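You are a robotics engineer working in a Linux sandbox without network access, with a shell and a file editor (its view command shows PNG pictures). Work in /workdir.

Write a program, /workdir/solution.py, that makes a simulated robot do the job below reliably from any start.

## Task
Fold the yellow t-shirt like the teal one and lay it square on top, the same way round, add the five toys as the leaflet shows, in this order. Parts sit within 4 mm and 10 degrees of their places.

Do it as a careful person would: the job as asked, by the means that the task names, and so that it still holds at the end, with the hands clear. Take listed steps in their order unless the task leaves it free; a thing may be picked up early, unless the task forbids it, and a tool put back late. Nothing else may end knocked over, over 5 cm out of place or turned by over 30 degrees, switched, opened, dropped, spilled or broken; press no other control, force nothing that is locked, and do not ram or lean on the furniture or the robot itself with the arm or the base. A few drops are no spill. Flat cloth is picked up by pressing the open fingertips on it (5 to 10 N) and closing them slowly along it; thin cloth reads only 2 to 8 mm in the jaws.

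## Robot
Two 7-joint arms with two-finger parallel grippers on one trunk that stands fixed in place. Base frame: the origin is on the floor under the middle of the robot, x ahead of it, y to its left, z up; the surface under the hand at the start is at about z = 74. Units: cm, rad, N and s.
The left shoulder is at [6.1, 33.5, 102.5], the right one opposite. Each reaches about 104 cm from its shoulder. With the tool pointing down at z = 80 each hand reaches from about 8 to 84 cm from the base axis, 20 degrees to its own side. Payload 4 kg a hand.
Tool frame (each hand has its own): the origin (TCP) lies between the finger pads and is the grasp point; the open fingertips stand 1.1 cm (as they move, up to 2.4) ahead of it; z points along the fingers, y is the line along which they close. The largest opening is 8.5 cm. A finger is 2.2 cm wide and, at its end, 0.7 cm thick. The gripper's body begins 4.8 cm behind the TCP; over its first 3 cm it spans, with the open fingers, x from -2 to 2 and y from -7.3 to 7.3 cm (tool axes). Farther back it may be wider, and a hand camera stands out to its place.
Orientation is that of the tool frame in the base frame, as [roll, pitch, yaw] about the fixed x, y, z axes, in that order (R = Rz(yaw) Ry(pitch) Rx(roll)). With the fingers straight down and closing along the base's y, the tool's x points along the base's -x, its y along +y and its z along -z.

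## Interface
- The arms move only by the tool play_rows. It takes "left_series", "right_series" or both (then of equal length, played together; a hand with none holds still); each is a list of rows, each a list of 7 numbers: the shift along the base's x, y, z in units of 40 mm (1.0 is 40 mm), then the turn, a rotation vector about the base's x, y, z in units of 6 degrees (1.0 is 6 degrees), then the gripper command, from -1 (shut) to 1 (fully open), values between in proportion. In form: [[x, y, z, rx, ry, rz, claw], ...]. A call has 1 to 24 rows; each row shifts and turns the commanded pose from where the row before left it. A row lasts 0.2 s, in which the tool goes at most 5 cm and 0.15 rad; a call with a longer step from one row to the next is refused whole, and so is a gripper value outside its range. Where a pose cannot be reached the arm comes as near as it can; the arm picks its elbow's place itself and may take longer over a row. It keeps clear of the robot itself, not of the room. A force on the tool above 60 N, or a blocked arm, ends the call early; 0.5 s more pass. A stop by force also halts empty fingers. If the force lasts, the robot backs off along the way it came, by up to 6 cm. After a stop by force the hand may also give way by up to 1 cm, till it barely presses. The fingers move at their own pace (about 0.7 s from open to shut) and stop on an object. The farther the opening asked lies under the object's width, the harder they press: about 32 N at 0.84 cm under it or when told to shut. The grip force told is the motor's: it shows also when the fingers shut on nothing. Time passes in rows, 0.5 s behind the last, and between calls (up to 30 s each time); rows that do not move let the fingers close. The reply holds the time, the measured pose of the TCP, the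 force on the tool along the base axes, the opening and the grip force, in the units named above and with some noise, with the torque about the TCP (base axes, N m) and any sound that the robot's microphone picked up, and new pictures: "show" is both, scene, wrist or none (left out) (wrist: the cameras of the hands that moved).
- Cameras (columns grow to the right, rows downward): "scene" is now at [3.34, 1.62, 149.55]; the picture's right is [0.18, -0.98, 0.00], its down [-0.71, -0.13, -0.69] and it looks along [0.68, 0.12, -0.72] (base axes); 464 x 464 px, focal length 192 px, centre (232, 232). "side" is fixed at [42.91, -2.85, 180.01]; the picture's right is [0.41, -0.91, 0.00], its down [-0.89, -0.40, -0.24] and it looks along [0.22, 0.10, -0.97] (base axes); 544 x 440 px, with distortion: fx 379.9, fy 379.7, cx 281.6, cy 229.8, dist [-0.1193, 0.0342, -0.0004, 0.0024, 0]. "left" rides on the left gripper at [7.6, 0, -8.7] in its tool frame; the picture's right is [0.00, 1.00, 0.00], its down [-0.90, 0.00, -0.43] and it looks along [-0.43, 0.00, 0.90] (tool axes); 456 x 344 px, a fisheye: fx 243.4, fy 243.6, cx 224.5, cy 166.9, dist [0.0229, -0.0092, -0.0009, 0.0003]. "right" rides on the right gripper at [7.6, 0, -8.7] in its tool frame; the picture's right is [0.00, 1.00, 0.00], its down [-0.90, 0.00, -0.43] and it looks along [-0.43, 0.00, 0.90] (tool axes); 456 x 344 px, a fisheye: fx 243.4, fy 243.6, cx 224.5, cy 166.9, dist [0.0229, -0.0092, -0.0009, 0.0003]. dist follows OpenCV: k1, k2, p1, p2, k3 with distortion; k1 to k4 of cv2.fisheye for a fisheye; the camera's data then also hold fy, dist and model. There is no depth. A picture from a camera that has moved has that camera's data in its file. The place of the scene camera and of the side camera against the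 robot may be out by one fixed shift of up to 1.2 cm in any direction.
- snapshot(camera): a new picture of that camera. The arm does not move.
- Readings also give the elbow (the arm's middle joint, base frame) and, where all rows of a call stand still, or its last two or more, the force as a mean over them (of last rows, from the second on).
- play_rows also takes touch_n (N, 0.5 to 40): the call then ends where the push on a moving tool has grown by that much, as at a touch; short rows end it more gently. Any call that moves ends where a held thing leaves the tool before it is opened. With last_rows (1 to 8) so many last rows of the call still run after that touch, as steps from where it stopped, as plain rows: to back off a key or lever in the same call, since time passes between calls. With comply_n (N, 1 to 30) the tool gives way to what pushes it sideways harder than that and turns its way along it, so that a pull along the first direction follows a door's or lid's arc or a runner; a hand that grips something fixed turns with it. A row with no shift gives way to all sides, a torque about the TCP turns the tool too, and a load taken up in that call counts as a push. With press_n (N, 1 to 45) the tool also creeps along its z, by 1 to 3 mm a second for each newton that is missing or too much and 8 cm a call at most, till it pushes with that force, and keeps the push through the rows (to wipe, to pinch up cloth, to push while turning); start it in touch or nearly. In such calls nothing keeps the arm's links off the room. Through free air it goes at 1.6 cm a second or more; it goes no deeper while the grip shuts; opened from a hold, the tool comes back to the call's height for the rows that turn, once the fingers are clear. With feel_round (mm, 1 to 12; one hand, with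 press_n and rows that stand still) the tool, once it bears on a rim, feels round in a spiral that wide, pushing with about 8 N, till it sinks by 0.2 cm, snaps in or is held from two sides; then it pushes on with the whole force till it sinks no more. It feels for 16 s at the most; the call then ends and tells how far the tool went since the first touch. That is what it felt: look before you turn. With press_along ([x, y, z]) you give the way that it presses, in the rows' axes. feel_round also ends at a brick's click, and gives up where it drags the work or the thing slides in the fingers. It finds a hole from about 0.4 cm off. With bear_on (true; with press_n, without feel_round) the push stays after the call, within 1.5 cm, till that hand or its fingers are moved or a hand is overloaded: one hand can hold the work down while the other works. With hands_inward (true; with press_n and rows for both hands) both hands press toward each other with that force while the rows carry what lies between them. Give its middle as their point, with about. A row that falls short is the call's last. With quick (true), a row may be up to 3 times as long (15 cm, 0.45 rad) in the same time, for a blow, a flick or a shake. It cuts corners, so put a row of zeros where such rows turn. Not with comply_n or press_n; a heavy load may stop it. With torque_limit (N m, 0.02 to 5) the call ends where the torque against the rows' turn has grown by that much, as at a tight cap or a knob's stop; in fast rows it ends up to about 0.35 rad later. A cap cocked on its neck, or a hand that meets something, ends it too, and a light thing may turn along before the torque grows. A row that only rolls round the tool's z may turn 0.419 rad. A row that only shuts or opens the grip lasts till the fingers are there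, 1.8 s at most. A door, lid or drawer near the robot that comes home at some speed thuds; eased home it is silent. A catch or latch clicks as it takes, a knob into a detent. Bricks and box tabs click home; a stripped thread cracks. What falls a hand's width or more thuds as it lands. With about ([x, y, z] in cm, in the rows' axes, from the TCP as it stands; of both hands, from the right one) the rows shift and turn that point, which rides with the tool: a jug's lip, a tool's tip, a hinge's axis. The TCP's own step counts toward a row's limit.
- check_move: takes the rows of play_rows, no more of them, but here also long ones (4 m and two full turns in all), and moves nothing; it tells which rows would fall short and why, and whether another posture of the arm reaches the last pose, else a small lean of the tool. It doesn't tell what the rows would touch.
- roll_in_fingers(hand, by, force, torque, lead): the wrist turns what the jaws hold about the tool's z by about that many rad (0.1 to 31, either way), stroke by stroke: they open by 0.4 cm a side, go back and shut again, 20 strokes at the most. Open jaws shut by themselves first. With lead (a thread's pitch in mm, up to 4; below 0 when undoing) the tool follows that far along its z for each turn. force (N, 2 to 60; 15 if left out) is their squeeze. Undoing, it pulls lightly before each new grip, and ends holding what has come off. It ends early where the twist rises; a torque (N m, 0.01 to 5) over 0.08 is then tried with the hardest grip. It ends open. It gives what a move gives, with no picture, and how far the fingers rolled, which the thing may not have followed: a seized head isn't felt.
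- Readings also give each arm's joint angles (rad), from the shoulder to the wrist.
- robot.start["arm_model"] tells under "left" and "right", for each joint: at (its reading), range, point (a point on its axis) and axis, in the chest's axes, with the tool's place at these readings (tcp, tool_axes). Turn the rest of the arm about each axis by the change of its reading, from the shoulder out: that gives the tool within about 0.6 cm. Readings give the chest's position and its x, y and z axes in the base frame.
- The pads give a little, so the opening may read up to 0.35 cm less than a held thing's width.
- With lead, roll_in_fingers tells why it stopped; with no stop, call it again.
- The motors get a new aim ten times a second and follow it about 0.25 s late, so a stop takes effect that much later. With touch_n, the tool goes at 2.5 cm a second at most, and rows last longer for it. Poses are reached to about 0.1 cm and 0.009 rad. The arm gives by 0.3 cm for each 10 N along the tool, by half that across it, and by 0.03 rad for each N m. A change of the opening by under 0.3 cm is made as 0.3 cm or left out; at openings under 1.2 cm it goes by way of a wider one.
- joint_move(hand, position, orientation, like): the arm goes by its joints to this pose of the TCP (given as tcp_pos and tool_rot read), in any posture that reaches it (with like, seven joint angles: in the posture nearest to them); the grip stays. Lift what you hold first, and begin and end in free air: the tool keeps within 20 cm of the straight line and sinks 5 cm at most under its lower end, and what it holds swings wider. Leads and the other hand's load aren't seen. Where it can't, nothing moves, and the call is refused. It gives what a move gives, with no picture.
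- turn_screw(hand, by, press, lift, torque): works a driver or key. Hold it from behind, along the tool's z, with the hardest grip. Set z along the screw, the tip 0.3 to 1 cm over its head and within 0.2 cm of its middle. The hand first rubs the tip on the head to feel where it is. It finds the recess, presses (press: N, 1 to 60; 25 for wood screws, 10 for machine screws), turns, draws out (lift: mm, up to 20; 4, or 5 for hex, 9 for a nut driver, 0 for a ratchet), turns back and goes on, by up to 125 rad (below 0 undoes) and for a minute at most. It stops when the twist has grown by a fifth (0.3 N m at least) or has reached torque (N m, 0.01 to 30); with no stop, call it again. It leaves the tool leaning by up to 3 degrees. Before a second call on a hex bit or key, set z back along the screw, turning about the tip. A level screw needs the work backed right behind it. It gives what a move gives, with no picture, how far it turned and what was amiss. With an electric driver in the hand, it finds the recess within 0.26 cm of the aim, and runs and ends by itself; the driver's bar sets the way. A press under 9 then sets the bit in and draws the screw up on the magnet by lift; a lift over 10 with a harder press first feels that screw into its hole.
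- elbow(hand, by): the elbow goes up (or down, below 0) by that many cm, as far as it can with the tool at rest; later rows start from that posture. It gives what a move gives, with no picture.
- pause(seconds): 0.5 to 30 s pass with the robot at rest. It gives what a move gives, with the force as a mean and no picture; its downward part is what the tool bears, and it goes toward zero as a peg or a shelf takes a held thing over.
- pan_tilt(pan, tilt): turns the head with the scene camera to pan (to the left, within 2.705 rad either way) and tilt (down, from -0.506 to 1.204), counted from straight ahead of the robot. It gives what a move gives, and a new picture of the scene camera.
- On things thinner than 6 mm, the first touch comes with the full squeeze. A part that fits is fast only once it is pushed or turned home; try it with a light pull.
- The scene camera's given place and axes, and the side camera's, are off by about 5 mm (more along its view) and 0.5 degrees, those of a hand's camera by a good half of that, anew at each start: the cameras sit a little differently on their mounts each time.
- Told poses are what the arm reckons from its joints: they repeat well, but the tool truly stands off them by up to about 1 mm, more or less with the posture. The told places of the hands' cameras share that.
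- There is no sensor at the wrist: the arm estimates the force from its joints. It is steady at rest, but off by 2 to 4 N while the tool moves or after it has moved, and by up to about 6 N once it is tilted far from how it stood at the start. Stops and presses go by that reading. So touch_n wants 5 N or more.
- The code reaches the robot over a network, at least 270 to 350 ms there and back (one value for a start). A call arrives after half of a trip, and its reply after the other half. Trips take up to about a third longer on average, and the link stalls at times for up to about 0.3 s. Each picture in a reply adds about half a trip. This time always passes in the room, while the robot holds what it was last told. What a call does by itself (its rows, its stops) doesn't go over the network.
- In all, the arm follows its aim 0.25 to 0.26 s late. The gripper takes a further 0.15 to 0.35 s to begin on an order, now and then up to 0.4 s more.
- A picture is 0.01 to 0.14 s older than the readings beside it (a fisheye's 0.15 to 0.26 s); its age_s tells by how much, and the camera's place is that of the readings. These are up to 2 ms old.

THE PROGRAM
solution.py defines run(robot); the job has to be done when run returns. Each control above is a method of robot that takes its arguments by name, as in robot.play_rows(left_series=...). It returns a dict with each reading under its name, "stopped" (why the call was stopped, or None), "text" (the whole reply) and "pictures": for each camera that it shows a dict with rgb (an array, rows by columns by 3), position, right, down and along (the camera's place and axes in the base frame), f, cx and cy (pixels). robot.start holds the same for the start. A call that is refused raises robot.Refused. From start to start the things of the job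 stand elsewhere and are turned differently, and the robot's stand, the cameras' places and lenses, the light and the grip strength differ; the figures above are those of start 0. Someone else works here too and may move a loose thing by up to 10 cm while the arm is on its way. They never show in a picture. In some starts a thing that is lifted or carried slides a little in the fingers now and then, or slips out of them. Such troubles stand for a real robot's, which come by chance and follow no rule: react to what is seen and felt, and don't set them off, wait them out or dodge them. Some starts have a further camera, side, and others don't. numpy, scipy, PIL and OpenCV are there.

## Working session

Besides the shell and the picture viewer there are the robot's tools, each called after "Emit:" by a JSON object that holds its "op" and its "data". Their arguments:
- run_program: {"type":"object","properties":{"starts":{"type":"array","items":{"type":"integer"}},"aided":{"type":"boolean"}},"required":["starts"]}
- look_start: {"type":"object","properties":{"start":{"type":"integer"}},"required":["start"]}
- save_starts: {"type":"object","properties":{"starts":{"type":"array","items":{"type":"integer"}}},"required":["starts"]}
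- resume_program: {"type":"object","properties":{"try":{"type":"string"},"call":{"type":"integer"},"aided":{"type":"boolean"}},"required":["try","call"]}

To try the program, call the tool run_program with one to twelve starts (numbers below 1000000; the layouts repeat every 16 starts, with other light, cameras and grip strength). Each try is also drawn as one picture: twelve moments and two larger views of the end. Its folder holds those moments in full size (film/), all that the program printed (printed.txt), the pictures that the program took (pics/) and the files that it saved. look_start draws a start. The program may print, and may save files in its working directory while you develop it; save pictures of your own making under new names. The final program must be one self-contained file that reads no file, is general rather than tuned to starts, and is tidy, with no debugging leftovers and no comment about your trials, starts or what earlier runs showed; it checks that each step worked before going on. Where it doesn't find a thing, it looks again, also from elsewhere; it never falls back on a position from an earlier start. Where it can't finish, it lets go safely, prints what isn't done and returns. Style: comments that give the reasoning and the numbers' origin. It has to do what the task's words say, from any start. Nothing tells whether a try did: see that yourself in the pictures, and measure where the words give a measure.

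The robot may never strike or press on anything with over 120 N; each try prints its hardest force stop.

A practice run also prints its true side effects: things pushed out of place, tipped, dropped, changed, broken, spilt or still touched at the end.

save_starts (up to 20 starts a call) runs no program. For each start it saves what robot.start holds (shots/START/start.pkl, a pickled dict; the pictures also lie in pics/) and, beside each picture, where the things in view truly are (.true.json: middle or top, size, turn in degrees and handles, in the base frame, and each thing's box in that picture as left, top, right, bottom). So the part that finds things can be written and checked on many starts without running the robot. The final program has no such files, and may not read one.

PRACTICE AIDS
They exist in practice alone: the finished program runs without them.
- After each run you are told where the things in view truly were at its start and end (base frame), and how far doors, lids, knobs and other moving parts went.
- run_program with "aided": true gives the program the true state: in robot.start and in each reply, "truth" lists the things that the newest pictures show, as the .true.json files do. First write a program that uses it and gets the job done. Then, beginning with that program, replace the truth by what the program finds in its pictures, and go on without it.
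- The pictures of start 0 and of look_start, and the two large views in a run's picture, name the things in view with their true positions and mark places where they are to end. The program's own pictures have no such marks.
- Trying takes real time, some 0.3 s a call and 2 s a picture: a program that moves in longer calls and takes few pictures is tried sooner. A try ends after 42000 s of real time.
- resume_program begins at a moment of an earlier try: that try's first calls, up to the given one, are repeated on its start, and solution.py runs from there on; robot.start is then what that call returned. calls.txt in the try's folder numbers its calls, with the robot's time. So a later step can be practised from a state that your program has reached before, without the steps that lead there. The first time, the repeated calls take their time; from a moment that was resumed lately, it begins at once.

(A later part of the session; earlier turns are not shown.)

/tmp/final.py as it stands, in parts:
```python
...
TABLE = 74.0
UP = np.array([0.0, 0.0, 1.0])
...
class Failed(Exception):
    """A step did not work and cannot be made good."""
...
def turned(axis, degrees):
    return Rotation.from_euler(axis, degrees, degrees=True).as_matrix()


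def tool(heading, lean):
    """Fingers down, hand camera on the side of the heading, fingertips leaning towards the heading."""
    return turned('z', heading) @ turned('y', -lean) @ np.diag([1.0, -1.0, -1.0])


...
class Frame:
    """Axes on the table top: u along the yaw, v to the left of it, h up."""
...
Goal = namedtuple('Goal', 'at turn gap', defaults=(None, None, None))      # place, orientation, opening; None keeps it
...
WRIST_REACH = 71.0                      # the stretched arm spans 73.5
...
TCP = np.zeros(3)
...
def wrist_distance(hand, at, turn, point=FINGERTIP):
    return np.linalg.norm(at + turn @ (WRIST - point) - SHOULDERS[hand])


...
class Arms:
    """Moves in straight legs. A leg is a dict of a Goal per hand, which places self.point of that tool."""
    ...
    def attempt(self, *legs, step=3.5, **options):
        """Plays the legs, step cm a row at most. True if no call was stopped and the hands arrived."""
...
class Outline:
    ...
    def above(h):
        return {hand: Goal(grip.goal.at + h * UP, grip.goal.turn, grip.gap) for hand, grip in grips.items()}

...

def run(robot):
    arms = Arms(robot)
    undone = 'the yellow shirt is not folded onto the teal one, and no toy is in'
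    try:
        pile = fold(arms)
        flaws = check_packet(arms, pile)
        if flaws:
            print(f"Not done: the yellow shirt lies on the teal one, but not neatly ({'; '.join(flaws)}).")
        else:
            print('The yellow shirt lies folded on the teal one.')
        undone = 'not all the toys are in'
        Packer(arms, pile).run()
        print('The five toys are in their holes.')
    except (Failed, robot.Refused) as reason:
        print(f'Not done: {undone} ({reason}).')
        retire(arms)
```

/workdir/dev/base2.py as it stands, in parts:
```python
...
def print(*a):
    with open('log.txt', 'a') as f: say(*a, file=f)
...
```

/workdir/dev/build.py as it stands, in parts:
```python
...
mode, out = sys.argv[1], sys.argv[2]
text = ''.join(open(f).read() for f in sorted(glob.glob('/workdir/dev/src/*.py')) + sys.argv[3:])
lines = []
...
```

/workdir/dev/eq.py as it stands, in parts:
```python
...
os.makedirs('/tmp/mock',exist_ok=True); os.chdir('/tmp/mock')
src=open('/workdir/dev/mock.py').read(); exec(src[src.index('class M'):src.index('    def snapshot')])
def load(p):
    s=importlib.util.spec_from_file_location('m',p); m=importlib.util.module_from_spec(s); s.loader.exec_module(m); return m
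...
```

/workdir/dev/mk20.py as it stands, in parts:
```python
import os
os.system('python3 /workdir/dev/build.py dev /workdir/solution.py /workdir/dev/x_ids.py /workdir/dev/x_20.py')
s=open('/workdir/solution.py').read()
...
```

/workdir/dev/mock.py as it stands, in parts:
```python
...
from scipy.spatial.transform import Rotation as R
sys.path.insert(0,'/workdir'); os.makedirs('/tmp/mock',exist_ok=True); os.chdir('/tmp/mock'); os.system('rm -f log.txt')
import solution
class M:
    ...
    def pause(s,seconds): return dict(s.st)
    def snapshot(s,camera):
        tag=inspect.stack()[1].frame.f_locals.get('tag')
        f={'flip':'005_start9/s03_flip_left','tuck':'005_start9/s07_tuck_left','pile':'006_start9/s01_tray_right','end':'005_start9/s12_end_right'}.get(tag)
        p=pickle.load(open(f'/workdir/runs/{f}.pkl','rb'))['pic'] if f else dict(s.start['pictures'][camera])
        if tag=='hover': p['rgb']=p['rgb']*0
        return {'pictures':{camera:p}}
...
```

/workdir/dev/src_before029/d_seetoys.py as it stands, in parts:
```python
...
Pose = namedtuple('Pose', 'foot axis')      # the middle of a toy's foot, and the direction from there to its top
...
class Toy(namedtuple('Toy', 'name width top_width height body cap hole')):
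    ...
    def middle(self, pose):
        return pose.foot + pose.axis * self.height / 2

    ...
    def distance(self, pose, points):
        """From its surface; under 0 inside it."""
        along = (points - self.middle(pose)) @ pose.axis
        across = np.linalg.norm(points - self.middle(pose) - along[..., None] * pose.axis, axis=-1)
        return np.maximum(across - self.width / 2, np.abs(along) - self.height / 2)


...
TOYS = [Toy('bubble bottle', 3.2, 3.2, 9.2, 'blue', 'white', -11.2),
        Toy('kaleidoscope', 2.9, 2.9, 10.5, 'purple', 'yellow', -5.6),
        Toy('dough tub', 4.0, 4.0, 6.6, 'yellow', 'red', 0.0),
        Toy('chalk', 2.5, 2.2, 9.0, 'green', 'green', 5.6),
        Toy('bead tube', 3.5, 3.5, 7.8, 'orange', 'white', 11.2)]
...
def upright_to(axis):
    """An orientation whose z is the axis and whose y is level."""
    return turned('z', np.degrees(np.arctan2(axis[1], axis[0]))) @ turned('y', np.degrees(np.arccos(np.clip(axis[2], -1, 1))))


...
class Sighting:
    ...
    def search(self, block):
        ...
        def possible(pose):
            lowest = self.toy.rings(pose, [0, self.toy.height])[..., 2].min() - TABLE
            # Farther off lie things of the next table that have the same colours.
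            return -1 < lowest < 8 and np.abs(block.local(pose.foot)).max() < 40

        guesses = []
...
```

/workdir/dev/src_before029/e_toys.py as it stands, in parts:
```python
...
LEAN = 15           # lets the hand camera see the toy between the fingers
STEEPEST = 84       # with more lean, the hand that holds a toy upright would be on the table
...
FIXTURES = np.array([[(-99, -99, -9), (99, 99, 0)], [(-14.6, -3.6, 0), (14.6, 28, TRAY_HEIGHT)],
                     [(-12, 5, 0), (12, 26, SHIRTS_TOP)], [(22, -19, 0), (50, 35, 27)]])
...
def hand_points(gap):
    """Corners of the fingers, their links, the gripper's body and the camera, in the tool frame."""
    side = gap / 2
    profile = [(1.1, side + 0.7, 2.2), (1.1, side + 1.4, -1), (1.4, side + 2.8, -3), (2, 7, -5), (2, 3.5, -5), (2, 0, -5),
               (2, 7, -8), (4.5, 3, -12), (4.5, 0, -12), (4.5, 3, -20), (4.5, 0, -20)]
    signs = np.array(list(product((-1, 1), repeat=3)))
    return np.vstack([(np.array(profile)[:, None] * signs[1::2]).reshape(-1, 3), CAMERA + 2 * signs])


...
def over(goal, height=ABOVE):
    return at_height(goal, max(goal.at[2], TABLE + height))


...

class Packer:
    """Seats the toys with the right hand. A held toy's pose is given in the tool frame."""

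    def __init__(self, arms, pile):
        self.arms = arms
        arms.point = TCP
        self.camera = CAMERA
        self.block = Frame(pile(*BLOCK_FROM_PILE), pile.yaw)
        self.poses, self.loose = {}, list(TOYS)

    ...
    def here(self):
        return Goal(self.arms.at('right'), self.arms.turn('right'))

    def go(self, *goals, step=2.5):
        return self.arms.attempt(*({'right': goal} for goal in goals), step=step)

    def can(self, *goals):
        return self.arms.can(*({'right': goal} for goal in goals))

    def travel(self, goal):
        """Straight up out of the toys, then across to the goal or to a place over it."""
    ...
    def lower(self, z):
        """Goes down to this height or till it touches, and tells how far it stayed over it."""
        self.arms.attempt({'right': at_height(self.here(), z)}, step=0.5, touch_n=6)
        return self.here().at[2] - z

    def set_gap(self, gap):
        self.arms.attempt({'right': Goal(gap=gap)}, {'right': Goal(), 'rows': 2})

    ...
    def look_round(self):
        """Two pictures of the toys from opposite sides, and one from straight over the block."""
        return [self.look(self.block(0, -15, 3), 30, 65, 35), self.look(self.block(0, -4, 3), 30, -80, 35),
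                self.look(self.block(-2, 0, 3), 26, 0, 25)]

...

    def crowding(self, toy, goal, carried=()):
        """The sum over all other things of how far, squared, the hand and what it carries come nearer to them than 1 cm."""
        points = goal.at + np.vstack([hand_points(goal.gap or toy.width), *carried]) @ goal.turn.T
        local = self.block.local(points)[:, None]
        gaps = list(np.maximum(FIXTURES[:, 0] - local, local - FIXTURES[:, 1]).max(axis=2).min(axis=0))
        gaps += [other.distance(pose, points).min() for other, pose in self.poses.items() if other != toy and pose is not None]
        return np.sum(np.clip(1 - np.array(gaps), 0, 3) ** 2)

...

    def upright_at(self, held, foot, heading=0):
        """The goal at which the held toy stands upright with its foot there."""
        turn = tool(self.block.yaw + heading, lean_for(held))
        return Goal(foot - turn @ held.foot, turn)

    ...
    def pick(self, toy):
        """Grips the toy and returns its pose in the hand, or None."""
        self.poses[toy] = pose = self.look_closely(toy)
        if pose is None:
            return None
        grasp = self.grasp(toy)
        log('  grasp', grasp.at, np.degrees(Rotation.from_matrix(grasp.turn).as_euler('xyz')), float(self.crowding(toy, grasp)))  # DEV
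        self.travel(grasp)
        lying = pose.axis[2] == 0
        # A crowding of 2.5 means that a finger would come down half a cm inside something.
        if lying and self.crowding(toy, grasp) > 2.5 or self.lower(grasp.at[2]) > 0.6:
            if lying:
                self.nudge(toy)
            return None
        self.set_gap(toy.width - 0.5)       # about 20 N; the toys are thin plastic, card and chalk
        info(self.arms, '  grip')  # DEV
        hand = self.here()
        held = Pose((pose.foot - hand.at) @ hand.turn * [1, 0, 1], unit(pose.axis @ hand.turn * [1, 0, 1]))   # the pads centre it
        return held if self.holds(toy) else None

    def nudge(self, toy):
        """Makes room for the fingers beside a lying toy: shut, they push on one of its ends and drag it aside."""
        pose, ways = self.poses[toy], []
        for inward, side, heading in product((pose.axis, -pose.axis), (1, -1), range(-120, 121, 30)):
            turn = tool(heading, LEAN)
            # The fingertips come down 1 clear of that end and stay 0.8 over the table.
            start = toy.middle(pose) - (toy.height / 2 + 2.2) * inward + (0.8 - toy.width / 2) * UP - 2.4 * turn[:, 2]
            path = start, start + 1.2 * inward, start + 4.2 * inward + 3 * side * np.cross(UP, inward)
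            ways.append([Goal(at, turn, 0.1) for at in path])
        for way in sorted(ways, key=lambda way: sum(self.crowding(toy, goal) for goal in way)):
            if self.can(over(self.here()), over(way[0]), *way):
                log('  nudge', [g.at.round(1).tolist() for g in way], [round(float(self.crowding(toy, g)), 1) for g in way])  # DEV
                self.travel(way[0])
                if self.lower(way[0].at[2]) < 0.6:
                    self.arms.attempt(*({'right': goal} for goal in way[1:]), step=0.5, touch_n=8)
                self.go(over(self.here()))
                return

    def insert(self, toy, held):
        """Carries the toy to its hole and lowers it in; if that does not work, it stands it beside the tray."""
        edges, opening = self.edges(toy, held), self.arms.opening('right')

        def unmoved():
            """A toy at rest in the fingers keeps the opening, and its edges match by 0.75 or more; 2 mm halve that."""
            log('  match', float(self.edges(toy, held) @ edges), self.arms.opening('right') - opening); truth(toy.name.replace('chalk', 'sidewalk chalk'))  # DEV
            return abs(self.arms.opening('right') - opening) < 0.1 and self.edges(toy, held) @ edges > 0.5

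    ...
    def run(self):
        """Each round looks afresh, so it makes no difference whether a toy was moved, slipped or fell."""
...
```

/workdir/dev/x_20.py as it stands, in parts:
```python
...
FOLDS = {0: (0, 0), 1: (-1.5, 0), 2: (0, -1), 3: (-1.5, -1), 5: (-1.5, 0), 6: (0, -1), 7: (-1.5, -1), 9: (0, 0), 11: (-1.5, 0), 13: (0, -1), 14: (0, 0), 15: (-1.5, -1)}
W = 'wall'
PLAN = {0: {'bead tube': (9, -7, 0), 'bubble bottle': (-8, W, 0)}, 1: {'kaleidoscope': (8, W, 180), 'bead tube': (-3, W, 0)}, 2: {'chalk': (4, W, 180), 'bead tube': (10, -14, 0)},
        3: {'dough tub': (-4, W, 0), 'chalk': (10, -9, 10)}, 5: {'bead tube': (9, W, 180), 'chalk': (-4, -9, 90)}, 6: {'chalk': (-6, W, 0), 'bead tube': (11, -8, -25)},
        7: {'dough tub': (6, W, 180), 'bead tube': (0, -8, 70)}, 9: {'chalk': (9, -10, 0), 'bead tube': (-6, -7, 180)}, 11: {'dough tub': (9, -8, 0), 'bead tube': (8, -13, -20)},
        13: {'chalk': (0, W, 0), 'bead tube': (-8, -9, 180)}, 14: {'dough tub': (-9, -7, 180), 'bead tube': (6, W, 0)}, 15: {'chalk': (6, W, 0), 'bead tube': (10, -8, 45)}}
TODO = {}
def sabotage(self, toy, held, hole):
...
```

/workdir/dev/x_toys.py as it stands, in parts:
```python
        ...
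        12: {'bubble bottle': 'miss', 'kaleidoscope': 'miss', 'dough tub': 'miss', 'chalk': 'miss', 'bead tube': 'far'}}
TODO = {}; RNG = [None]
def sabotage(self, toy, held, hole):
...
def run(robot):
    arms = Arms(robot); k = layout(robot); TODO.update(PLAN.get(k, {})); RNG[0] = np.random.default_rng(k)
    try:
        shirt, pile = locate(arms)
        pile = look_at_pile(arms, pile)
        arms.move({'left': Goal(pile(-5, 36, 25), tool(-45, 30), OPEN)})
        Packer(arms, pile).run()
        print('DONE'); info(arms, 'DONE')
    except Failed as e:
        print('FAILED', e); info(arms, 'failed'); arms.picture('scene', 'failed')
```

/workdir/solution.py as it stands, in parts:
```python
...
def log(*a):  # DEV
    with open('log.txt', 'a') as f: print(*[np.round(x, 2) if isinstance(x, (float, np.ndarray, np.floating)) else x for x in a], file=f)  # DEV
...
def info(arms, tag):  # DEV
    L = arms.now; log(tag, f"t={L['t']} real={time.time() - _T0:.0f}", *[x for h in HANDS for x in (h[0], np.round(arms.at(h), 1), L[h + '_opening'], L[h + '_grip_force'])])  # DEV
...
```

```bash
cd /workdir && python3 - <<'EOF'
p='/workdir/dev/src/e_toys.py'; s=open(p).read()
def sub(a,b):
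    global s; assert s.count(a)==1,a; s=s.replace(a,b)
def between(a,b,new):
    global s; i=s.index(a); j=s.index(b,i); s=s[:i]+new+s[j:]
sub("""    profile = [(1.1, side + 0.7, 2.2), (1.1, side + 1.4, -1), (1.4, side + 2.8, -3), (2, 7, -5), (2, 3.5, -5), (2, 0, -5),
               (2, 7, -8), (4.5, 3, -12), (4.5, 0, -12), (4.5, 3, -20), (4.5, 0, -20)]
""","""    profile = [(1.1, side + 0.7, 2.2), (1.1, side + 1.1, 0.4), (1.1, side + 1.4, -1), (1.4, side + 2.8, -3),
               (2, 7, -5), (2, 3.5, -5), (2, 0, -5), (2, 7, -8), (4, 2, -8.5),
               (4.5, 3, -12), (4.5, 0, -12), (4.5, 3, -20), (4.5, 0, -20)]
""")
sub('''class Packer:''','''def grasps(toy, pose):
    """Goals that grip the toy, from above its top if it stands, else from its side, each with a small cost."""
    if pose.axis[2] > 0.7:
        # Near the top, so that a toy that slips down to the table comes clear of the fingers and is not dragged
        # against the light tray. The fingertips, 2.5 lower, must also end over the tray's wall.
        at = pose.foot + max(toy.height - 1.5, 5.9) * pose.axis
        tilt = Rotation.align_vectors([pose.axis], [UP])[0].as_matrix()
        return [(Goal(at, tilt @ tool(heading, LEAN), toy.width + 2.2), abs(heading) / 600) for heading in range(-120, 121, 15)]
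    # Leaning towards the toy's foot, the hand still comes from above once the toy is upright. Any other grasp only
    # serves to lay the toy in a better place, and so counts as much as touching something.
    slants = (0, 65), (0, 78), (180, -50), (180, -65), (0, 90), (0, 115), (180, -90), (180, -115)
    options = []
    for along, roll, (heading, lean), play in product((toy.height - 1.5, 5, 2.5), (0, -20, 20), slants, (2.6, 1.4)):
        if along > 3 or abs(lean) > STEEPEST:
            turn = upright_to(pose.axis) @ turned('z', roll) @ tool(heading, lean)
            at = pose.foot + along * pose.axis - turn[:, 2] * (2.9 - toy.width / 2)     # fingertips 0.5 over the table
            cost = (abs(roll) + abs(lean) - along - 10 * play) / 100 + (abs(lean) > STEEPEST)
            options.append((Goal(at, turn, toy.width + play), cost))
    return options


class Packer:''')
sub("self.poses, self.loose = {}, list(TOYS)","self.poses, self.loose, self.blocked = {}, list(TOYS), []")
sub('''    def set_gap(self, gap):''','''    def reach(self, goal):
        """Goes to the goal from above. False if something was in the way, which later plans then bear in mind."""
        self.travel(goal)
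        if self.lower(goal.at[2]) < 0.6:
            return True
        info(self.arms, '  BLOCKED')  # DEV
        self.blocked.append(goal)
        return False

    def set_gap(self, gap):''')
between('    def crowding(self','    def upright_at(','''    def nearness(self, toy, points, margin):
        """The sum over all things but the toy of how far, squared, the points come nearer to them than the margin."""
        local = self.block.local(points)[:, None]
        gaps = list(np.maximum(FIXTURES[:, 0] - local, local - FIXTURES[:, 1]).max(axis=2).min(axis=0))
        gaps += [other.distance(pose, points).min() for other, pose in self.poses.items() if other != toy and pose is not None]
        return np.sum(np.clip(margin - np.array(gaps), 0, 3) ** 2)

    def crowding(self, toy, goal, carried=()):
        """0 where the hand and what it carries keep 1 cm from everything; a touch counts 1, as does a goal found blocked."""
        alike = sum(np.linalg.norm(goal.at - old.at) < 1.5 and np.vdot(goal.turn, old.turn) > 2.8 for old in self.blocked)
        return alike + self.nearness(toy, goal.at + np.vstack([hand_points(goal.gap or toy.width), *carried]) @ goal.turn.T, 1)

    def grasp(self, toy):
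        """The roomiest grasp in reach."""
        for goal, _ in sorted(grasps(toy, self.poses[toy]), key=lambda option: self.crowding(toy, option[0]) + option[1]):
            if wrist_distance('right', goal.at, goal.turn, TCP) < WRIST_REACH + 2 and self.can(over(goal), goal):
                return goal
        raise Failed(f'the {toy.name} is out of reach')

''')
between("        self.travel(grasp)\n        lying","        self.set_gap(toy.width - 0.5)",'''        lying = pose.axis[2] == 0
        if lying and self.crowding(toy, grasp) > 1.5 or not self.reach(grasp):
            if lying:
                self.shove(toy)
            return None
''')
between('    def nudge(self','    def insert(','''    def shove(self, toy):
        """Makes room for the fingers beside a lying toy: shut, they push it along its axis till an end lies free."""
        pose, ways = self.poses[toy], []
        for onward, length in product((pose.axis, -pose.axis), range(4, 23, 3)):
            later = pose._replace(foot=pose.foot + length * onward)
            if (self.block.local(toy.middle(later))[:2] < (-17, -26)).any():      # the table's edges are just beyond
                continue
            course = np.linspace(toy.middle(pose), toy.middle(later) + toy.height / 2 * onward, 12)
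            outlook = min(self.crowding(toy, goal) + cost for goal, cost in grasps(toy, later))
            outlook += self.nearness(toy, course, toy.width / 2) + 0.03 * length
            for aside, heading in product((0, -0.6, 0.6), range(-120, 121, 30)):
                # The fingertips come down 1 clear of the toy's end and stay 0.8 over the table.
                tips = toy.middle(pose) - (toy.height / 2 + 2.2) * onward + aside * np.cross(UP, onward)
                turn = tool(heading, LEAN)
                start = np.append(tips[:2], TABLE + 0.8) - 2.4 * turn[:, 2]
                way = [Goal(at, turn, 0.1) for at in np.linspace(start, start + (length + 1.2) * onward, 2 + length // 3)]
                ways.append((outlook + max(self.crowding(toy, goal) for goal in way), way[0], way[-1]))
        for _, start, end in sorted(ways, key=lambda way: way[0])[:40]:
            if self.can(over(self.here()), over(start), start, end, over(end)):
                log('  shove', float(_), start.at, end.at, np.degrees(Rotation.from_matrix(end.turn).as_euler('xyz')))  # DEV
                if self.reach(start):
                    self.arms.attempt({'right': end}, step=0.5, touch_n=8)
                self.go(over(self.here()))
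                return

''')
open(p,'w').write(s)
p='/workdir/dev/src/d_seetoys.py'; s=open(p).read()
sub("""            # Farther off lie things of the next table that have the same colours.
            return -1 < lowest < 8 and np.abs(block.local(pose.foot)).max() < 40
""","""            u, v, _ = block.local(self.toy.middle(pose))
            # Farther off lie things of the next table that have the same colours. The shirt's print is as green as chalk.
            return -1 < lowest < 8 and max(abs(u), abs(v)) < 40 and (self.toy.body != 'green' or v < 10)
""")
open(p,'w').write(s)
EOF
python3 dev/build.py final /tmp/final.py && python3 dev/lint.py /tmp/final.py | grep -v "unused local"; awk 'length>130' /tmp/final.py
python3 - <<'EOF'
s=open('/workdir/dev/x_20.py').read()
i=s.index('TODO = {}'); j=s.index('def run(robot)')
head='''W = 'wall'
PLAN = {0: {'bubble bottle': (-8, W, 0), 'bead tube': (3, W, 180)}, 1: {'kaleidoscope': (8, W, 180), 'bead tube': (-3, W, 0)}, 2: {'chalk': (4, W, 180), 'dough tub': (-8, W, 0)},
        3: {'dough tub': (-4, W, 0), 'chalk': (8, W, 180)}, 5: {'bead tube': (9, W, 180), 'kaleidoscope': (-6, W, 0)}, 6: {'chalk': (-6, W, 0), 'bubble bottle': (6, W, 180)},
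        11: {'dough tub': (6, W, 180), 'bead tube': (0, W, 0)}, 9: {'chalk': (0, W, 0), 'bead tube': (-6, -7, 180)}, 12: {'kaleidoscope': (0, W, 180), 'bead tube': (-8, W, 0)},
        13: {'chalk': (0, W, 0), 'bead tube': (-3, W, 180)}, 14: {'dough tub': (-3, W, 180), 'bead tube': (6, W, 0)}, 15: {'chalk': (-8, W, 0), 'bubble bottle': (0, W, 0)}}
'''
t=open('/workdir/dev/x_toys.py').read()
open('/workdir/dev/x_29.py','w').write(head+s[i:j]+t[t.index('def run(robot)'):].replace('; RNG[0] = np.random.default_rng(k)','').replace('except Failed as','except (Failed, robot.Refused) as'))
EOF
python3 dev/build.py dev solution.py dev/x_ids.py dev/x_29.py && tail -12 solution.py
cat > /tmp/m29.py <<'EOF'
import sys,os,time,pickle,numpy as np
os.makedirs('/tmp/mock',exist_ok=True); os.chdir('/tmp/mock'); sys.path.insert(0,'/workdir')
from scipy.spatial.transform import Rotation as R
src=open('/workdir/dev/mock.py').read(); exec(src[src.index('class M'):src.index('    def snapshot')])
import solution as S
S.log=lambda *a: print(*[np.round(x,2) if isinstance(x,(float,np.ndarray)) else x for x in a])
r=M(); r.start=pickle.load(open(f'/workdir/shots/1/start.pkl','rb')); r.st={k:v for k,v in r.start.items() if k!='pictures'}
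arms=S.Arms(r); P=S.Packer(arms,S.Frame((54.9,-2.3)))
for i,toy in enumerate(S.TOYS):
  for u,yaw in ((-5,0),(0,180),(4,3)):
    P.poses={t:S.Pose(P.block(t.hole,0,0.4),S.UP) for t in S.TOYS[:i]}
    ax=S.turned('z',yaw)[:,0]
    P.poses[toy]=S.Pose(P.block(u,-3.7-toy.width/2-0.2,toy.width/2)-ax*toy.height/2,ax)
    t=time.time(); g=P.grasp(toy); print(toy.name,u,yaw,round(P.crowding(toy,g),2),end=' '); P.shove(toy); print('   ',round(time.time()-t,1))
EOF
python3 /tmp/m29.py
```

```text
unused globals {'run'}
unused methods []
unread attrs set()
    self.go(over(start)); self.go(start); self.go(start._replace(at=start.at + 8 * axis), step=1.5); self.go(over(self.here())); arms.robot.pause(seconds=2)
    return True
def run(robot):
    arms = Arms(robot); k = layout(robot); TODO.update(PLAN.get(k, {}))
    try:
        shirt, pile = locate(arms)
        pile = look_at_pile(arms, pile)
        arms.move({'left': Goal(pile(-5, 36, 25), tool(-45, 30), OPEN)})
        Packer(arms, pile).run()
        print('DONE'); info(arms, 'DONE')
    except (Failed, robot.Refused) as e:
        print('FAILED', e); info(arms, 'failed'); arms.picture('scene', 'failed')
bubble bottle -5 0 4.5   shove 2.09 [ 56.18 -23.8   77.12] [ 44.98 -23.8   77.12] [180. -15.   0.]
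    0.4
bubble bottle 0 180 4.5   shove 1.27 [ 61.18 -23.8   77.12] [ 43.98 -23.8   77.12] [180. -15.   0.]
    0.4
bubble bottle 4 3 4.5   shove 2.36 [ 65.82 -24.06  77.12] [ 45.65 -25.12  77.12] [180. -15.  90.]
    0.5
kaleidoscope -5 0 4.5   shove 2.09 [ 57.45 -24.27  77.12] [ 46.25 -24.27  77.12] [180. -15.  90.]
    0.4
kaleidoscope 0 180 4.5   shove 1.17 [ 62.14 -24.19  77.12] [ 47.94 -24.19  77.12] [-180.  -15.   60.]
    0.5
kaleidoscope 4 3 4.5   shove 2.36 [ 66.47 -23.88  77.12] [ 46.3  -24.94  77.12] [180. -15.  90.]
    0.5
dough tub -5 0 6.08   shove 2.79 [ 44.5  -24.22  77.12] [ 67.7  -24.22  77.12] [180. -15.  90.]
    0.5
dough tub 0 180 4.5   shove 1.25 [ 60.5  -24.22  77.12] [ 43.3  -24.22  77.12] [180. -15.  90.]
    0.6
dough tub 4 3 4.5   shove 2.87 [ 64.49 -23.93  77.12] [ 44.32 -24.99  77.12] [180. -15.  90.]
    0.7
chalk -5 0 7.44   shove 2.09 [ 56.7  -24.07  77.12] [ 45.5  -24.07  77.12] [180. -15.  90.]
    0.5
chalk 0 180 6.21   shove 1.28 [ 61.7  -24.07  77.12] [ 44.5  -24.07  77.12] [180. -15.  90.]
    0.4
chalk 4 3 4.5   shove 2.41 [ 65.72 -23.72  77.12] [ 45.55 -24.78  77.12] [180. -15.  90.]
    0.6
bead tube -5 0 7.49   shove 2.18 [ 56.1  -23.97  77.12] [ 44.9  -23.97  77.12] [180. -15.  90.]
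    0.7
bead tube 0 180 7.3   shove 1.28 [ 61.1  -23.97  77.12] [ 43.9  -23.97  77.12] [180. -15.  90.]
    0.8
bead tube 4 3 6.61   shove 2.38 [ 64.81 -24.17  77.12] [ 44.64 -25.23  77.12] [-180.  -15.   60.]
    0.8
```

Emit:
{"op": "run_program", "data": {"starts": [240,241,242,243,245,246,249,251,252,253,254,255], "aided": true}}

```text
start 240: the program ran to its end; ended at 691 s after 349 calls; force stops 0; side effects: none; picture: runs/029_start240/film.png
truly, at the start (base frame, cm): yellow t-shirt middle [77.9, 41.2, 74.2], its own corners (two of the hem, then the upper outer ends) [[54.2, 25.4, 74.2], [55.4, 58.7, 74.2], [90.2, 66.0, 74.3], [88.5, 15.6, 74.3]], the middle of its top edge [98.1, 40.5, 74.2], 100% lying open; bubble bottle middle [62.8, -26.8, 78.6], turned 46.0 degrees; kaleidoscope middle [76.6, -32.7, 79.2], turned 96.0 degrees; dough tub middle [51.0, -34.8, 77.3], turned 103.0 degrees; sidewalk chalk middle [72.3, -27.2, 78.5], turned -17.0 degrees; bead tube middle [64.9, -35.9, 77.9], turned -39.0 degrees; folded teal t-shirt middle [64.9, -2.3, 75.4], turned -90.0 degrees; gift tray middle [65.0, -5.5, 75.8], turned -90.0 degrees
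truly, at the end (base frame, cm): yellow t-shirt middle [77.9, 41.2, 74.2], its own corners (two of the hem, then the upper outer ends) [[54.2, 25.4, 74.2], [55.4, 58.7, 74.2], [90.2, 66.0, 74.3], [88.5, 15.6, 74.3]], the middle of its top edge [98.1, 40.5, 74.2], 100% lying open; bubble bottle middle [53.7, -17.5, 79.0], turned 15.0 degrees; kaleidoscope middle [59.4, -17.6, 79.6], turned 95.0 degrees; dough tub middle [65.1, -17.6, 77.7], turned 101.0 degrees; sidewalk chalk middle [70.7, -17.7, 78.9], turned -18.0 degrees; bead tube middle [76.3, -17.6, 78.3], turned -136.0 degrees; gift tray middle [65.0, -5.4, 75.8], turned -90.0 degrees; folded teal t-shirt middle [64.9, -2.2, 75.4], turned -91.0 degrees; gift tray leaflet middle [97.6, -9.5, 87.3], turned -102.0 degrees
DONE

start 241: the program ran to its end; ended at 790 s after 378 calls; force stops 0; side effects: none; picture: runs/029_start241/film.png
truly, at the start (base frame, cm): yellow t-shirt middle [68.3, 42.2, 74.2], its own corners (two of the hem, then the upper outer ends) [[48.4, 21.8, 74.2], [42.6, 54.6, 74.2], [75.2, 69.1, 74.3], [84.0, 19.4, 74.3]], the middle of its top edge [88.3, 45.8, 74.2], 100% lying open; bubble bottle middle [49.7, -26.0, 78.6], turned -110.0 degrees; kaleidoscope middle [56.4, -28.3, 79.2], turned 142.0 degrees; dough tub middle [55.9, -39.9, 77.3], turned -31.0 degrees; sidewalk chalk middle [44.0, -27.5, 78.5], turned -125.0 degrees; bead tube middle [39.0, -38.1, 77.9], turned -78.0 degrees; folded teal t-shirt middle [54.9, -2.3, 75.4], turned -90.0 degrees; gift tray middle [55.0, -5.5, 75.8], turned -90.0 degrees
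truly, at the end (base frame, cm): yellow t-shirt middle [68.3, 42.2, 74.2], its own corners (two of the hem, then the upper outer ends) [[48.4, 21.8, 74.2], [42.6, 54.6, 74.2], [75.2, 69.1, 74.3], [84.0, 19.4, 74.3]], the middle of its top edge [88.3, 45.8, 74.2], 100% lying open; bubble bottle middle [43.8, -17.7, 79.0], turned -110.0 degrees; kaleidoscope middle [49.4, -17.8, 79.6], turned 76.0 degrees; dough tub middle [55.1, -17.7, 77.7], turned -31.0 degrees; sidewalk chalk middle [60.5, -17.7, 78.9], turned -125.0 degrees; bead tube middle [66.1, -17.7, 78.3], turned -52.0 degrees; gift tray middle [55.0, -5.5, 75.8], turned -90.0 degrees; folded teal t-shirt middle [54.9, -2.3, 75.4], turned -90.0 degrees; gift tray leaflet middle [87.0, -12.2, 87.3], turned -101.0 degrees
DONE

start 242: the program ran to its end; ended at 493 s after 253 calls; force stops 0; side effects: none; picture: runs/029_start242/film.png
truly, at the start (base frame, cm): yellow t-shirt middle [70.1, 43.5, 74.2], its own corners (two of the hem, then the upper outer ends) [[45.9, 28.3, 74.2], [48.0, 61.5, 74.2], [83.1, 68.0, 74.3], [80.0, 17.6, 74.3]], the middle of its top edge [90.3, 42.2, 74.2], 100% lying open; bubble bottle middle [67.3, -29.6, 78.6], turned 159.0 degrees; kaleidoscope middle [72.1, -36.3, 79.2], turned 60.0 degrees; dough tub middle [47.2, -28.9, 77.3], turned 53.0 degrees; sidewalk chalk middle [64.6, -41.2, 78.5], turned 164.0 degrees; bead tube middle [45.0, -38.3, 77.9], turned -122.0 degrees; folded teal t-shirt middle [59.9, -2.3, 75.4], turned -90.0 degrees; gift tray middle [60.0, -5.5, 75.8], turned -90.0 degrees; smoke stack middle [79.0, -64.5, 75.5], turned -90.0 degrees
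truly, at the end (base frame, cm): yellow t-shirt middle [70.1, 43.5, 74.2], its own corners (two of the hem, then the upper outer ends) [[45.9, 28.3, 74.2], [48.0, 61.5, 74.2], [83.1, 68.0, 74.3], [80.0, 17.6, 74.3]], the middle of its top edge [90.3, 42.2, 74.2], 100% lying open; bubble bottle middle [48.8, -17.7, 79.0], turned 160.0 degrees; kaleidoscope middle [54.4, -17.7, 79.6], turned 60.0 degrees; dough tub middle [60.0, -17.6, 77.7], turned 128.0 degrees; sidewalk chalk middle [65.5, -17.7, 78.9], turned -125.0 degrees; bead tube middle [71.2, -17.7, 78.3], turned -122.0 degrees; gift tray middle [60.0, -5.5, 75.8], turned -90.0 degrees; folded teal t-shirt middle [59.8, -2.3, 75.4], turned -90.0 degrees; gift tray leaflet middle [90.9, -13.1, 87.3], turned -76.0 degrees
DONE

start 243: the program ran to its end; ended at 448 s after 224 calls; force stops 0; side effects: none; picture: runs/029_start243/film.png
truly, at the start (base frame, cm): yellow t-shirt middle [67.3, 39.9, 74.2], its own corners (two of the hem, then the upper outer ends) [[45.5, 21.4, 74.2], [42.9, 54.6, 74.2], [76.8, 65.9, 74.3], [80.7, 15.6, 74.3]], the middle of its top edge [87.5, 41.5, 74.2], 100% lying open; bubble bottle middle [60.3, -37.1, 78.6], turned 83.0 degrees; kaleidoscope middle [53.8, -25.4, 79.2], turned -126.0 degrees; dough tub middle [47.9, -36.4, 77.3], turned -126.0 degrees; sidewalk chalk middle [60.3, -25.9, 78.5], turned -13.0 degrees; bead tube middle [43.6, -27.5, 77.9], turned -107.0 degrees; folded teal t-shirt middle [54.9, -2.3, 75.4], turned -90.0 degrees; gift tray middle [55.0, -5.5, 75.8], turned -90.0 degrees
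truly, at the end (base frame, cm): yellow t-shirt middle [67.3, 39.9, 74.2], its own corners (two of the hem, then the upper outer ends) [[45.5, 21.4, 74.2], [42.9, 54.6, 74.2], [76.8, 65.9, 74.3], [80.7, 15.6, 74.3]], the middle of its top edge [87.5, 41.5, 74.2], 100% lying open; bubble bottle middle [43.8, -17.8, 79.0], turned 83.0 degrees; kaleidoscope middle [49.4, -17.8, 79.6], turned -126.0 degrees; dough tub middle [55.1, -17.8, 77.7], turned -126.0 degrees; sidewalk chalk middle [60.6, -17.8, 78.9], turned 149.0 degrees; bead tube middle [66.3, -17.8, 78.3], turned -107.0 degrees; gift tray middle [55.0, -5.5, 75.8], turned -90.0 degrees; folded teal t-shirt middle [54.9, -2.3, 75.4], turned -90.0 degrees; gift tray leaflet middle [92.8, -10.5, 87.3], turned -88.0 degrees
DONE

start 245: the program ran to its end; ended at 681 s after 330 calls; force stops 0; side effects: none; picture: runs/029_start245/film.png
truly, at the start (base frame, cm): yellow t-shirt middle [72.8, 36.1, 74.2], its own corners (two of the hem, then the upper outer ends) [[50.2, 18.8, 74.2], [49.1, 52.0, 74.2], [83.5, 61.7, 74.3], [85.1, 11.3, 74.3]], the middle of its top edge [93.1, 36.8, 74.2], 100% lying open; bubble bottle middle [75.5, -45.8, 78.6], turned 70.0 degrees; kaleidoscope middle [46.2, -46.8, 79.2], turned 7.0 degrees; dough tub middle [58.5, -46.2, 77.3], turned 87.0 degrees; sidewalk chalk middle [54.5, -39.2, 78.5], turned -77.0 degrees; bead tube middle [73.0, -38.0, 77.9], turned 54.0 degrees; folded teal t-shirt middle [59.9, -12.3, 75.4], turned -90.0 degrees; gift tray middle [60.0, -15.5, 75.8], turned -90.0 degrees
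truly, at the end (base frame, cm): yellow t-shirt middle [72.8, 36.1, 74.2], its own corners (two of the hem, then the upper outer ends) [[50.2, 18.8, 74.2], [49.1, 52.0, 74.2], [83.5, 61.7, 74.3], [85.1, 11.3, 74.3]], the middle of its top edge [93.1, 36.8, 74.2], 100% lying open; bubble bottle middle [48.8, -27.8, 79.0], turned 112.0 degrees; kaleidoscope middle [54.4, -27.7, 79.6], turned 40.0 degrees; dough tub middle [60.1, -27.7, 77.7], turned 87.0 degrees; sidewalk chalk middle [65.5, -27.7, 78.9], turned -76.0 degrees; bead tube middle [71.2, -27.8, 78.3], turned -121.0 degrees; gift tray middle [60.0, -15.5, 75.8], turned -90.0 degrees; folded teal t-shirt middle [59.9, -12.3, 75.4], turned -90.0 degrees; gift tray leaflet middle [90.3, -21.0, 87.3], turned -92.0 degrees
DONE

start 246: the program ran to its end; ended at 505 s after 252 calls; force stops 0; side effects: none; picture: runs/029_start246/film.png
truly, at the start (base frame, cm): yellow t-shirt middle [72.9, 40.0, 74.2], its own corners (two of the hem, then the upper outer ends) [[53.6, 19.0, 74.2], [46.9, 51.6, 74.2], [79.0, 67.0, 74.3], [89.2, 17.5, 74.3]], the middle of its top edge [92.7, 44.0, 74.2], 100% lying open; bubble bottle middle [69.4, -32.5, 78.6], turned -29.0 degrees; kaleidoscope middle [54.0, -36.0, 79.2], turned 122.0 degrees; dough tub middle [45.6, -32.4, 77.3], turned -59.0 degrees; sidewalk chalk middle [61.5, -30.1, 78.5], turned -133.0 degrees; bead tube middle [66.4, -40.9, 77.9], turned -54.0 degrees; folded teal t-shirt middle [59.9, -7.3, 75.4], turned -90.0 degrees; gift tray middle [60.0, -10.5, 75.8], turned -90.0 degrees
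truly, at the end (base frame, cm): yellow t-shirt middle [72.9, 40.0, 74.2], its own corners (two of the hem, then the upper outer ends) [[53.6, 19.0, 74.2], [46.9, 51.6, 74.2], [79.0, 67.0, 74.3], [89.2, 17.5, 74.3]], the middle of its top edge [92.7, 44.0, 74.2], 100% lying open; bubble bottle middle [48.7, -22.4, 79.0], turned -29.0 degrees; kaleidoscope middle [54.3, -22.5, 79.6], turned 120.0 degrees; dough tub middle [60.0, -22.4, 77.7], turned -60.0 degrees; sidewalk chalk middle [65.6, -22.4, 78.9], turned 14.0 degrees; bead tube middle [71.0, -22.6, 78.3], turned -55.0 degrees; gift tray middle [60.0, -10.2, 75.8], turned -91.0 degrees; folded teal t-shirt middle [59.9, -7.1, 75.4], turned -91.0 degrees; gift tray leaflet middle [89.8, -19.9, 87.3], turned -84.0 degrees
DONE

start 249: the program ran to its end; ended at 544 s after 302 calls; force stops 0; side effects: gift chalk is still touched; picture: runs/029_start249/film.png
truly, at the start (base frame, cm): yellow t-shirt middle [73.8, 36.0, 74.2], its own corners (two of the hem, then the upper outer ends) [[50.2, 20.0, 74.2], [51.1, 53.3, 74.2], [86.0, 60.9, 74.3], [84.5, 10.5, 74.3]], the middle of its top edge [94.1, 35.4, 74.2], 100% lying open; bubble bottle middle [50.0, -30.4, 78.6], turned 4.0 degrees; kaleidoscope middle [59.1, -33.3, 79.2], turned 80.0 degrees; dough tub middle [64.9, -41.5, 77.3], turned -106.0 degrees; sidewalk chalk middle [72.1, -37.7, 78.5], turned -121.0 degrees; bead tube middle [79.3, -43.6, 77.9], turned -14.0 degrees; folded teal t-shirt middle [59.9, -7.3, 75.4], turned -90.0 degrees; gift tray middle [60.0, -10.5, 75.8], turned -90.0 degrees
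truly, at the end (base frame, cm): yellow t-shirt middle [73.8, 36.0, 74.2], its own corners (two of the hem, then the upper outer ends) [[50.2, 20.0, 74.2], [51.1, 53.3, 74.2], [86.0, 60.9, 74.3], [84.5, 10.5, 74.3]], the middle of its top edge [94.1, 35.4, 74.2], 100% lying open; bubble bottle middle [48.9, -22.7, 79.0], turned 3.0 degrees; kaleidoscope middle [54.4, -22.8, 79.6], turned 80.0 degrees; dough tub middle [60.1, -22.7, 77.7], turned -92.0 degrees; sidewalk chalk middle [75.0, -27.5, 75.2], turned -84.0 degrees; bead tube middle [79.3, -43.6, 77.9], turned -14.0 degrees; gift tray leaflet middle [91.7, -16.9, 87.3], turned -84.0 degrees; gift tray middle [60.0, -10.5, 75.8], turned -90.0 degrees; folded teal t-shirt middle [59.9, -7.3, 75.4], turned -90.0 degrees; smoke stack middle [79.0, -69.5, 75.5], turned -90.0 degrees
FAILED there is no room to stand the chalk up

start 251: the program ran to its end; ended at 726 s after 368 calls; force stops 0; side effects: none; picture: runs/029_start251/film.png
truly, at the start (base frame, cm): yellow t-shirt middle [75.4, 28.4, 74.2], its own corners (two of the hem, then the upper outer ends) [[51.4, 13.0, 74.2], [53.1, 46.2, 74.2], [88.2, 53.0, 74.3], [85.6, 2.6, 74.3]], the middle of its top edge [95.7, 27.3, 74.2], 100% lying open; bubble bottle middle [51.1, -45.7, 78.6], turned -57.0 degrees; kaleidoscope middle [71.0, -46.6, 79.2], turned 56.0 degrees; dough tub middle [60.4, -43.6, 77.3], turned -53.0 degrees; sidewalk chalk middle [50.8, -52.1, 78.5], turned -1.0 degrees; bead tube middle [67.7, -55.6, 77.9], turned 83.0 degrees; gift tray middle [65.0, -20.5, 75.8], turned -90.0 degrees; folded teal t-shirt middle [64.9, -17.3, 75.4], turned -90.0 degrees
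truly, at the end (base frame, cm): yellow t-shirt middle [75.4, 28.4, 74.2], its own corners (two of the hem, then the upper outer ends) [[51.4, 13.0, 74.2], [53.1, 46.2, 74.2], [88.2, 53.0, 74.3], [85.6, 2.6, 74.3]], the middle of its top edge [95.7, 27.3, 74.2], 100% lying open; bubble bottle middle [53.8, -32.6, 79.0], turned -57.0 degrees; kaleidoscope middle [59.4, -32.5, 79.6], turned 57.0 degrees; dough tub middle [65.1, -32.4, 77.7], turned 26.0 degrees; sidewalk chalk middle [70.7, -32.3, 78.9], turned -1.0 degrees; bead tube middle [76.3, -32.4, 78.3], turned -129.0 degrees; gift tray middle [64.8, -20.2, 75.8], turned -89.0 degrees; folded teal t-shirt middle [64.6, -17.0, 75.4], turned -90.0 degrees; gift tray leaflet middle [97.3, -28.3, 87.3], turned -74.0 degrees
DONE

start 252: the program ran to its end; ended at 263 s after 110 calls; force stops 0; side effects: none; picture: runs/029_start252/film.png
truly, at the start (base frame, cm): yellow t-shirt middle [56.4, 43.8, 74.2], its own corners (two of the hem, then the upper outer ends) [[32.2, 28.7, 74.2], [34.4, 61.9, 74.2], [69.5, 68.2, 74.3], [66.2, 17.9, 74.3]], the middle of its top edge [76.6, 42.4, 74.2], 100% lying open; bubble bottle middle [36.9, -30.4, 78.6], turned 52.0 degrees; kaleidoscope middle [43.7, -30.7, 79.2], turned -13.0 degrees; dough tub middle [63.3, -26.4, 77.3], turned -156.0 degrees; sidewalk chalk middle [59.1, -33.3, 78.5], turned 97.0 degrees; bead tube middle [53.4, -26.1, 77.9], turned -117.0 degrees; folded teal t-shirt middle [49.9, -2.3, 75.4], turned -90.0 degrees; gift tray middle [50.0, -5.5, 75.8], turned -90.0 degrees; smoke stack middle [69.0, -64.5, 75.5], turned -90.0 degrees; engine boiler middle [62.0, -71.8, 76.7], turned -84.0 degrees; engine cab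 middle [70.0, -72.5, 76.3], turned -98.0 degrees; gift tray leaflet middle [83.8, -14.6, 87.3], turned -102.0 degrees
truly, at the end (base frame, cm): yellow t-shirt middle [56.4, 43.8, 74.2], its own corners (two of the hem, then the upper outer ends) [[32.2, 28.7, 74.2], [34.4, 61.9, 74.2], [69.5, 68.2, 74.3], [66.2, 17.9, 74.3]], the middle of its top edge [76.6, 42.4, 74.2], 100% lying open; bubble bottle middle [38.7, -17.6, 79.0], turned 52.0 degrees; kaleidoscope middle [33.7, -22.6, 75.4], turned -90.0 degrees; dough tub middle [63.3, -26.4, 77.3], turned -156.0 degrees; sidewalk chalk middle [59.1, -33.3, 78.5], turned 97.0 degrees; bead tube middle [53.4, -26.1, 77.9], turned -117.0 degrees; gift tray middle [50.0, -5.4, 75.8], turned -90.0 degrees; folded teal t-shirt middle [49.9, -2.3, 75.4], turned -91.0 degrees
FAILED a move fell short (out of reach)

start 253: the program ran to its end; ended at 415 s after 195 calls; force stops 0; side effects: none; picture: runs/029_start253/film.png
truly, at the start (base frame, cm): yellow t-shirt middle [59.9, 46.6, 74.2], its own corners (two of the hem, then the upper outer ends) [[37.0, 29.6, 74.2], [36.5, 62.9, 74.2], [71.0, 72.0, 74.3], [71.7, 21.6, 74.3]], the middle of its top edge [80.2, 46.9, 74.2], 100% lying open; bubble bottle middle [72.1, -35.1, 78.6], turned -16.0 degrees; kaleidoscope middle [52.8, -26.3, 79.2], turned -175.0 degrees; dough tub middle [38.7, -28.2, 77.3], turned -15.0 degrees; sidewalk chalk middle [35.4, -34.0, 78.5], turned 68.0 degrees; bead tube middle [59.8, -30.8, 77.9], turned 9.0 degrees; folded teal t-shirt middle [49.9, 2.7, 75.4], turned -90.0 degrees; gift tray middle [50.0, -0.5, 75.8], turned -90.0 degrees; gift tray leaflet middle [82.0, -7.7, 87.3], turned -108.0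 degrees
truly, at the end (base frame, cm): yellow t-shirt middle [59.9, 46.6, 74.2], its own corners (two of the hem, then the upper outer ends) [[37.0, 29.6, 74.2], [36.5, 62.9, 74.2], [71.0, 72.0, 74.3], [71.7, 21.6, 74.3]], the middle of its top edge [80.2, 46.9, 74.2], 100% lying open; bubble bottle middle [38.5, -12.0, 79.0], turned -31.0 degrees; kaleidoscope middle [43.9, -12.1, 79.6], turned -176.0 degrees; dough tub middle [49.7, -12.2, 77.7], turned -30.0 degrees; sidewalk chalk middle [32.8, -16.5, 75.2], turned 90.0 degrees; bead tube middle [59.8, -30.8, 77.9], turned 9.0 degrees; gift tray middle [49.8, 0.1, 75.8], turned -91.0 degrees; folded teal t-shirt middle [49.8, 3.3, 75.4], turned -91.0 degrees
FAILED a move fell short (out of reach)

start 254: the program ran to its end; ended at 732 s after 367 calls; force stops 0; side effects: none; picture: runs/029_start254/film.png
truly, at the start (base frame, cm): yellow t-shirt middle [58.8, 33.3, 74.2], its own corners (two of the hem, then the upper outer ends) [[38.1, 13.7, 74.2], [33.6, 46.6, 74.2], [66.7, 59.9, 74.3], [73.6, 9.9, 74.3]], the middle of its top edge [78.9, 36.1, 74.2], 100% lying open; bubble bottle middle [58.5, -50.2, 78.6], turned -57.0 degrees; kaleidoscope middle [61.1, -36.0, 79.2], turned -2.0 degrees; dough tub middle [41.4, -36.5, 77.3], turned 140.0 degrees; sidewalk chalk middle [34.9, -37.6, 78.5], turned 15.0 degrees; bead tube middle [50.1, -44.8, 77.9], turned 120.0 degrees; gift tray middle [50.0, -15.5, 75.8], turned -90.0 degrees; folded teal t-shirt middle [49.9, -12.3, 75.4], turned -90.0 degrees
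truly, at the end (base frame, cm): yellow t-shirt middle [58.8, 33.3, 74.2], its own corners (two of the hem, then the upper outer ends) [[38.1, 13.7, 74.2], [33.6, 46.6, 74.2], [66.7, 59.9, 74.3], [73.6, 9.9, 74.3]], the middle of its top edge [78.9, 36.1, 74.2], 100% lying open; bubble bottle middle [38.8, -27.9, 79.0], turned -60.0 degrees; kaleidoscope middle [44.5, -27.9, 79.6], turned -1.0 degrees; dough tub middle [50.1, -27.8, 77.7], turned -127.0 degrees; sidewalk chalk middle [55.5, -27.8, 78.9], turned -1.0 degrees; bead tube middle [61.3, -27.6, 78.3], turned -153.0 degrees; gift tray middle [50.0, -15.4, 75.8], turned -90.0 degrees; folded teal t-shirt middle [49.8, -12.3, 75.4], turned -90.0 degrees; gift tray leaflet middle [82.6, -24.2, 87.3], turned -99.0 degrees
DONE

start 255: the program ran to its end; ended at 699 s after 343 calls; force stops 0; side effects: none; picture: runs/029_start255/film.png
truly, at the start (base frame, cm): yellow t-shirt middle [64.4, 29.7, 74.2], its own corners (two of the hem, then the upper outer ends) [[43.2, 10.6, 74.2], [39.6, 43.7, 74.2], [73.1, 56.0, 74.3], [78.5, 5.8, 74.3]], the middle of its top edge [84.6, 31.9, 74.2], 100% lying open; bubble bottle middle [48.7, -44.6, 78.6], turned 177.0 degrees; kaleidoscope middle [68.2, -49.4, 79.2], turned 10.0 degrees; dough tub middle [41.5, -48.0, 77.3], turned 76.0 degrees; sidewalk chalk middle [71.7, -43.6, 78.5], turned 67.0 degrees; bead tube middle [57.5, -47.8, 77.9], turned -150.0 degrees; folded teal t-shirt middle [54.9, -17.3, 75.4], turned -90.0 degrees; gift tray middle [55.0, -20.5, 75.8], turned -90.0 degrees; smoke stack middle [74.0, -79.5, 75.5], turned -90.0 degrees; engine boiler middle [67.0, -86.8, 76.7], turned -84.0 degrees
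truly, at the end (base frame, cm): yellow t-shirt middle [64.4, 29.7, 74.2], its own corners (two of the hem, then the upper outer ends) [[43.2, 10.6, 74.2], [39.6, 43.7, 74.2], [73.1, 56.0, 74.3], [78.5, 5.8, 74.3]], the middle of its top edge [84.6, 31.9, 74.2], 100% lying open; bubble bottle middle [43.6, -32.5, 79.0], turned 75.0 degrees; kaleidoscope middle [49.4, -32.5, 79.6], turned 8.0 degrees; dough tub middle [55.0, -32.5, 77.7], turned 76.0 degrees; sidewalk chalk middle [60.4, -32.6, 78.9], turned 45.0 degrees; bead tube middle [66.1, -32.6, 78.3], turned -152.0 degrees; gift tray middle [55.0, -20.2, 75.8], turned -91.0 degrees; folded teal t-shirt middle [54.9, -17.1, 75.4], turned -91.0 degrees; gift tray leaflet middle [88.1, -30.4, 87.3], turned -82.0 degrees
DONE
```

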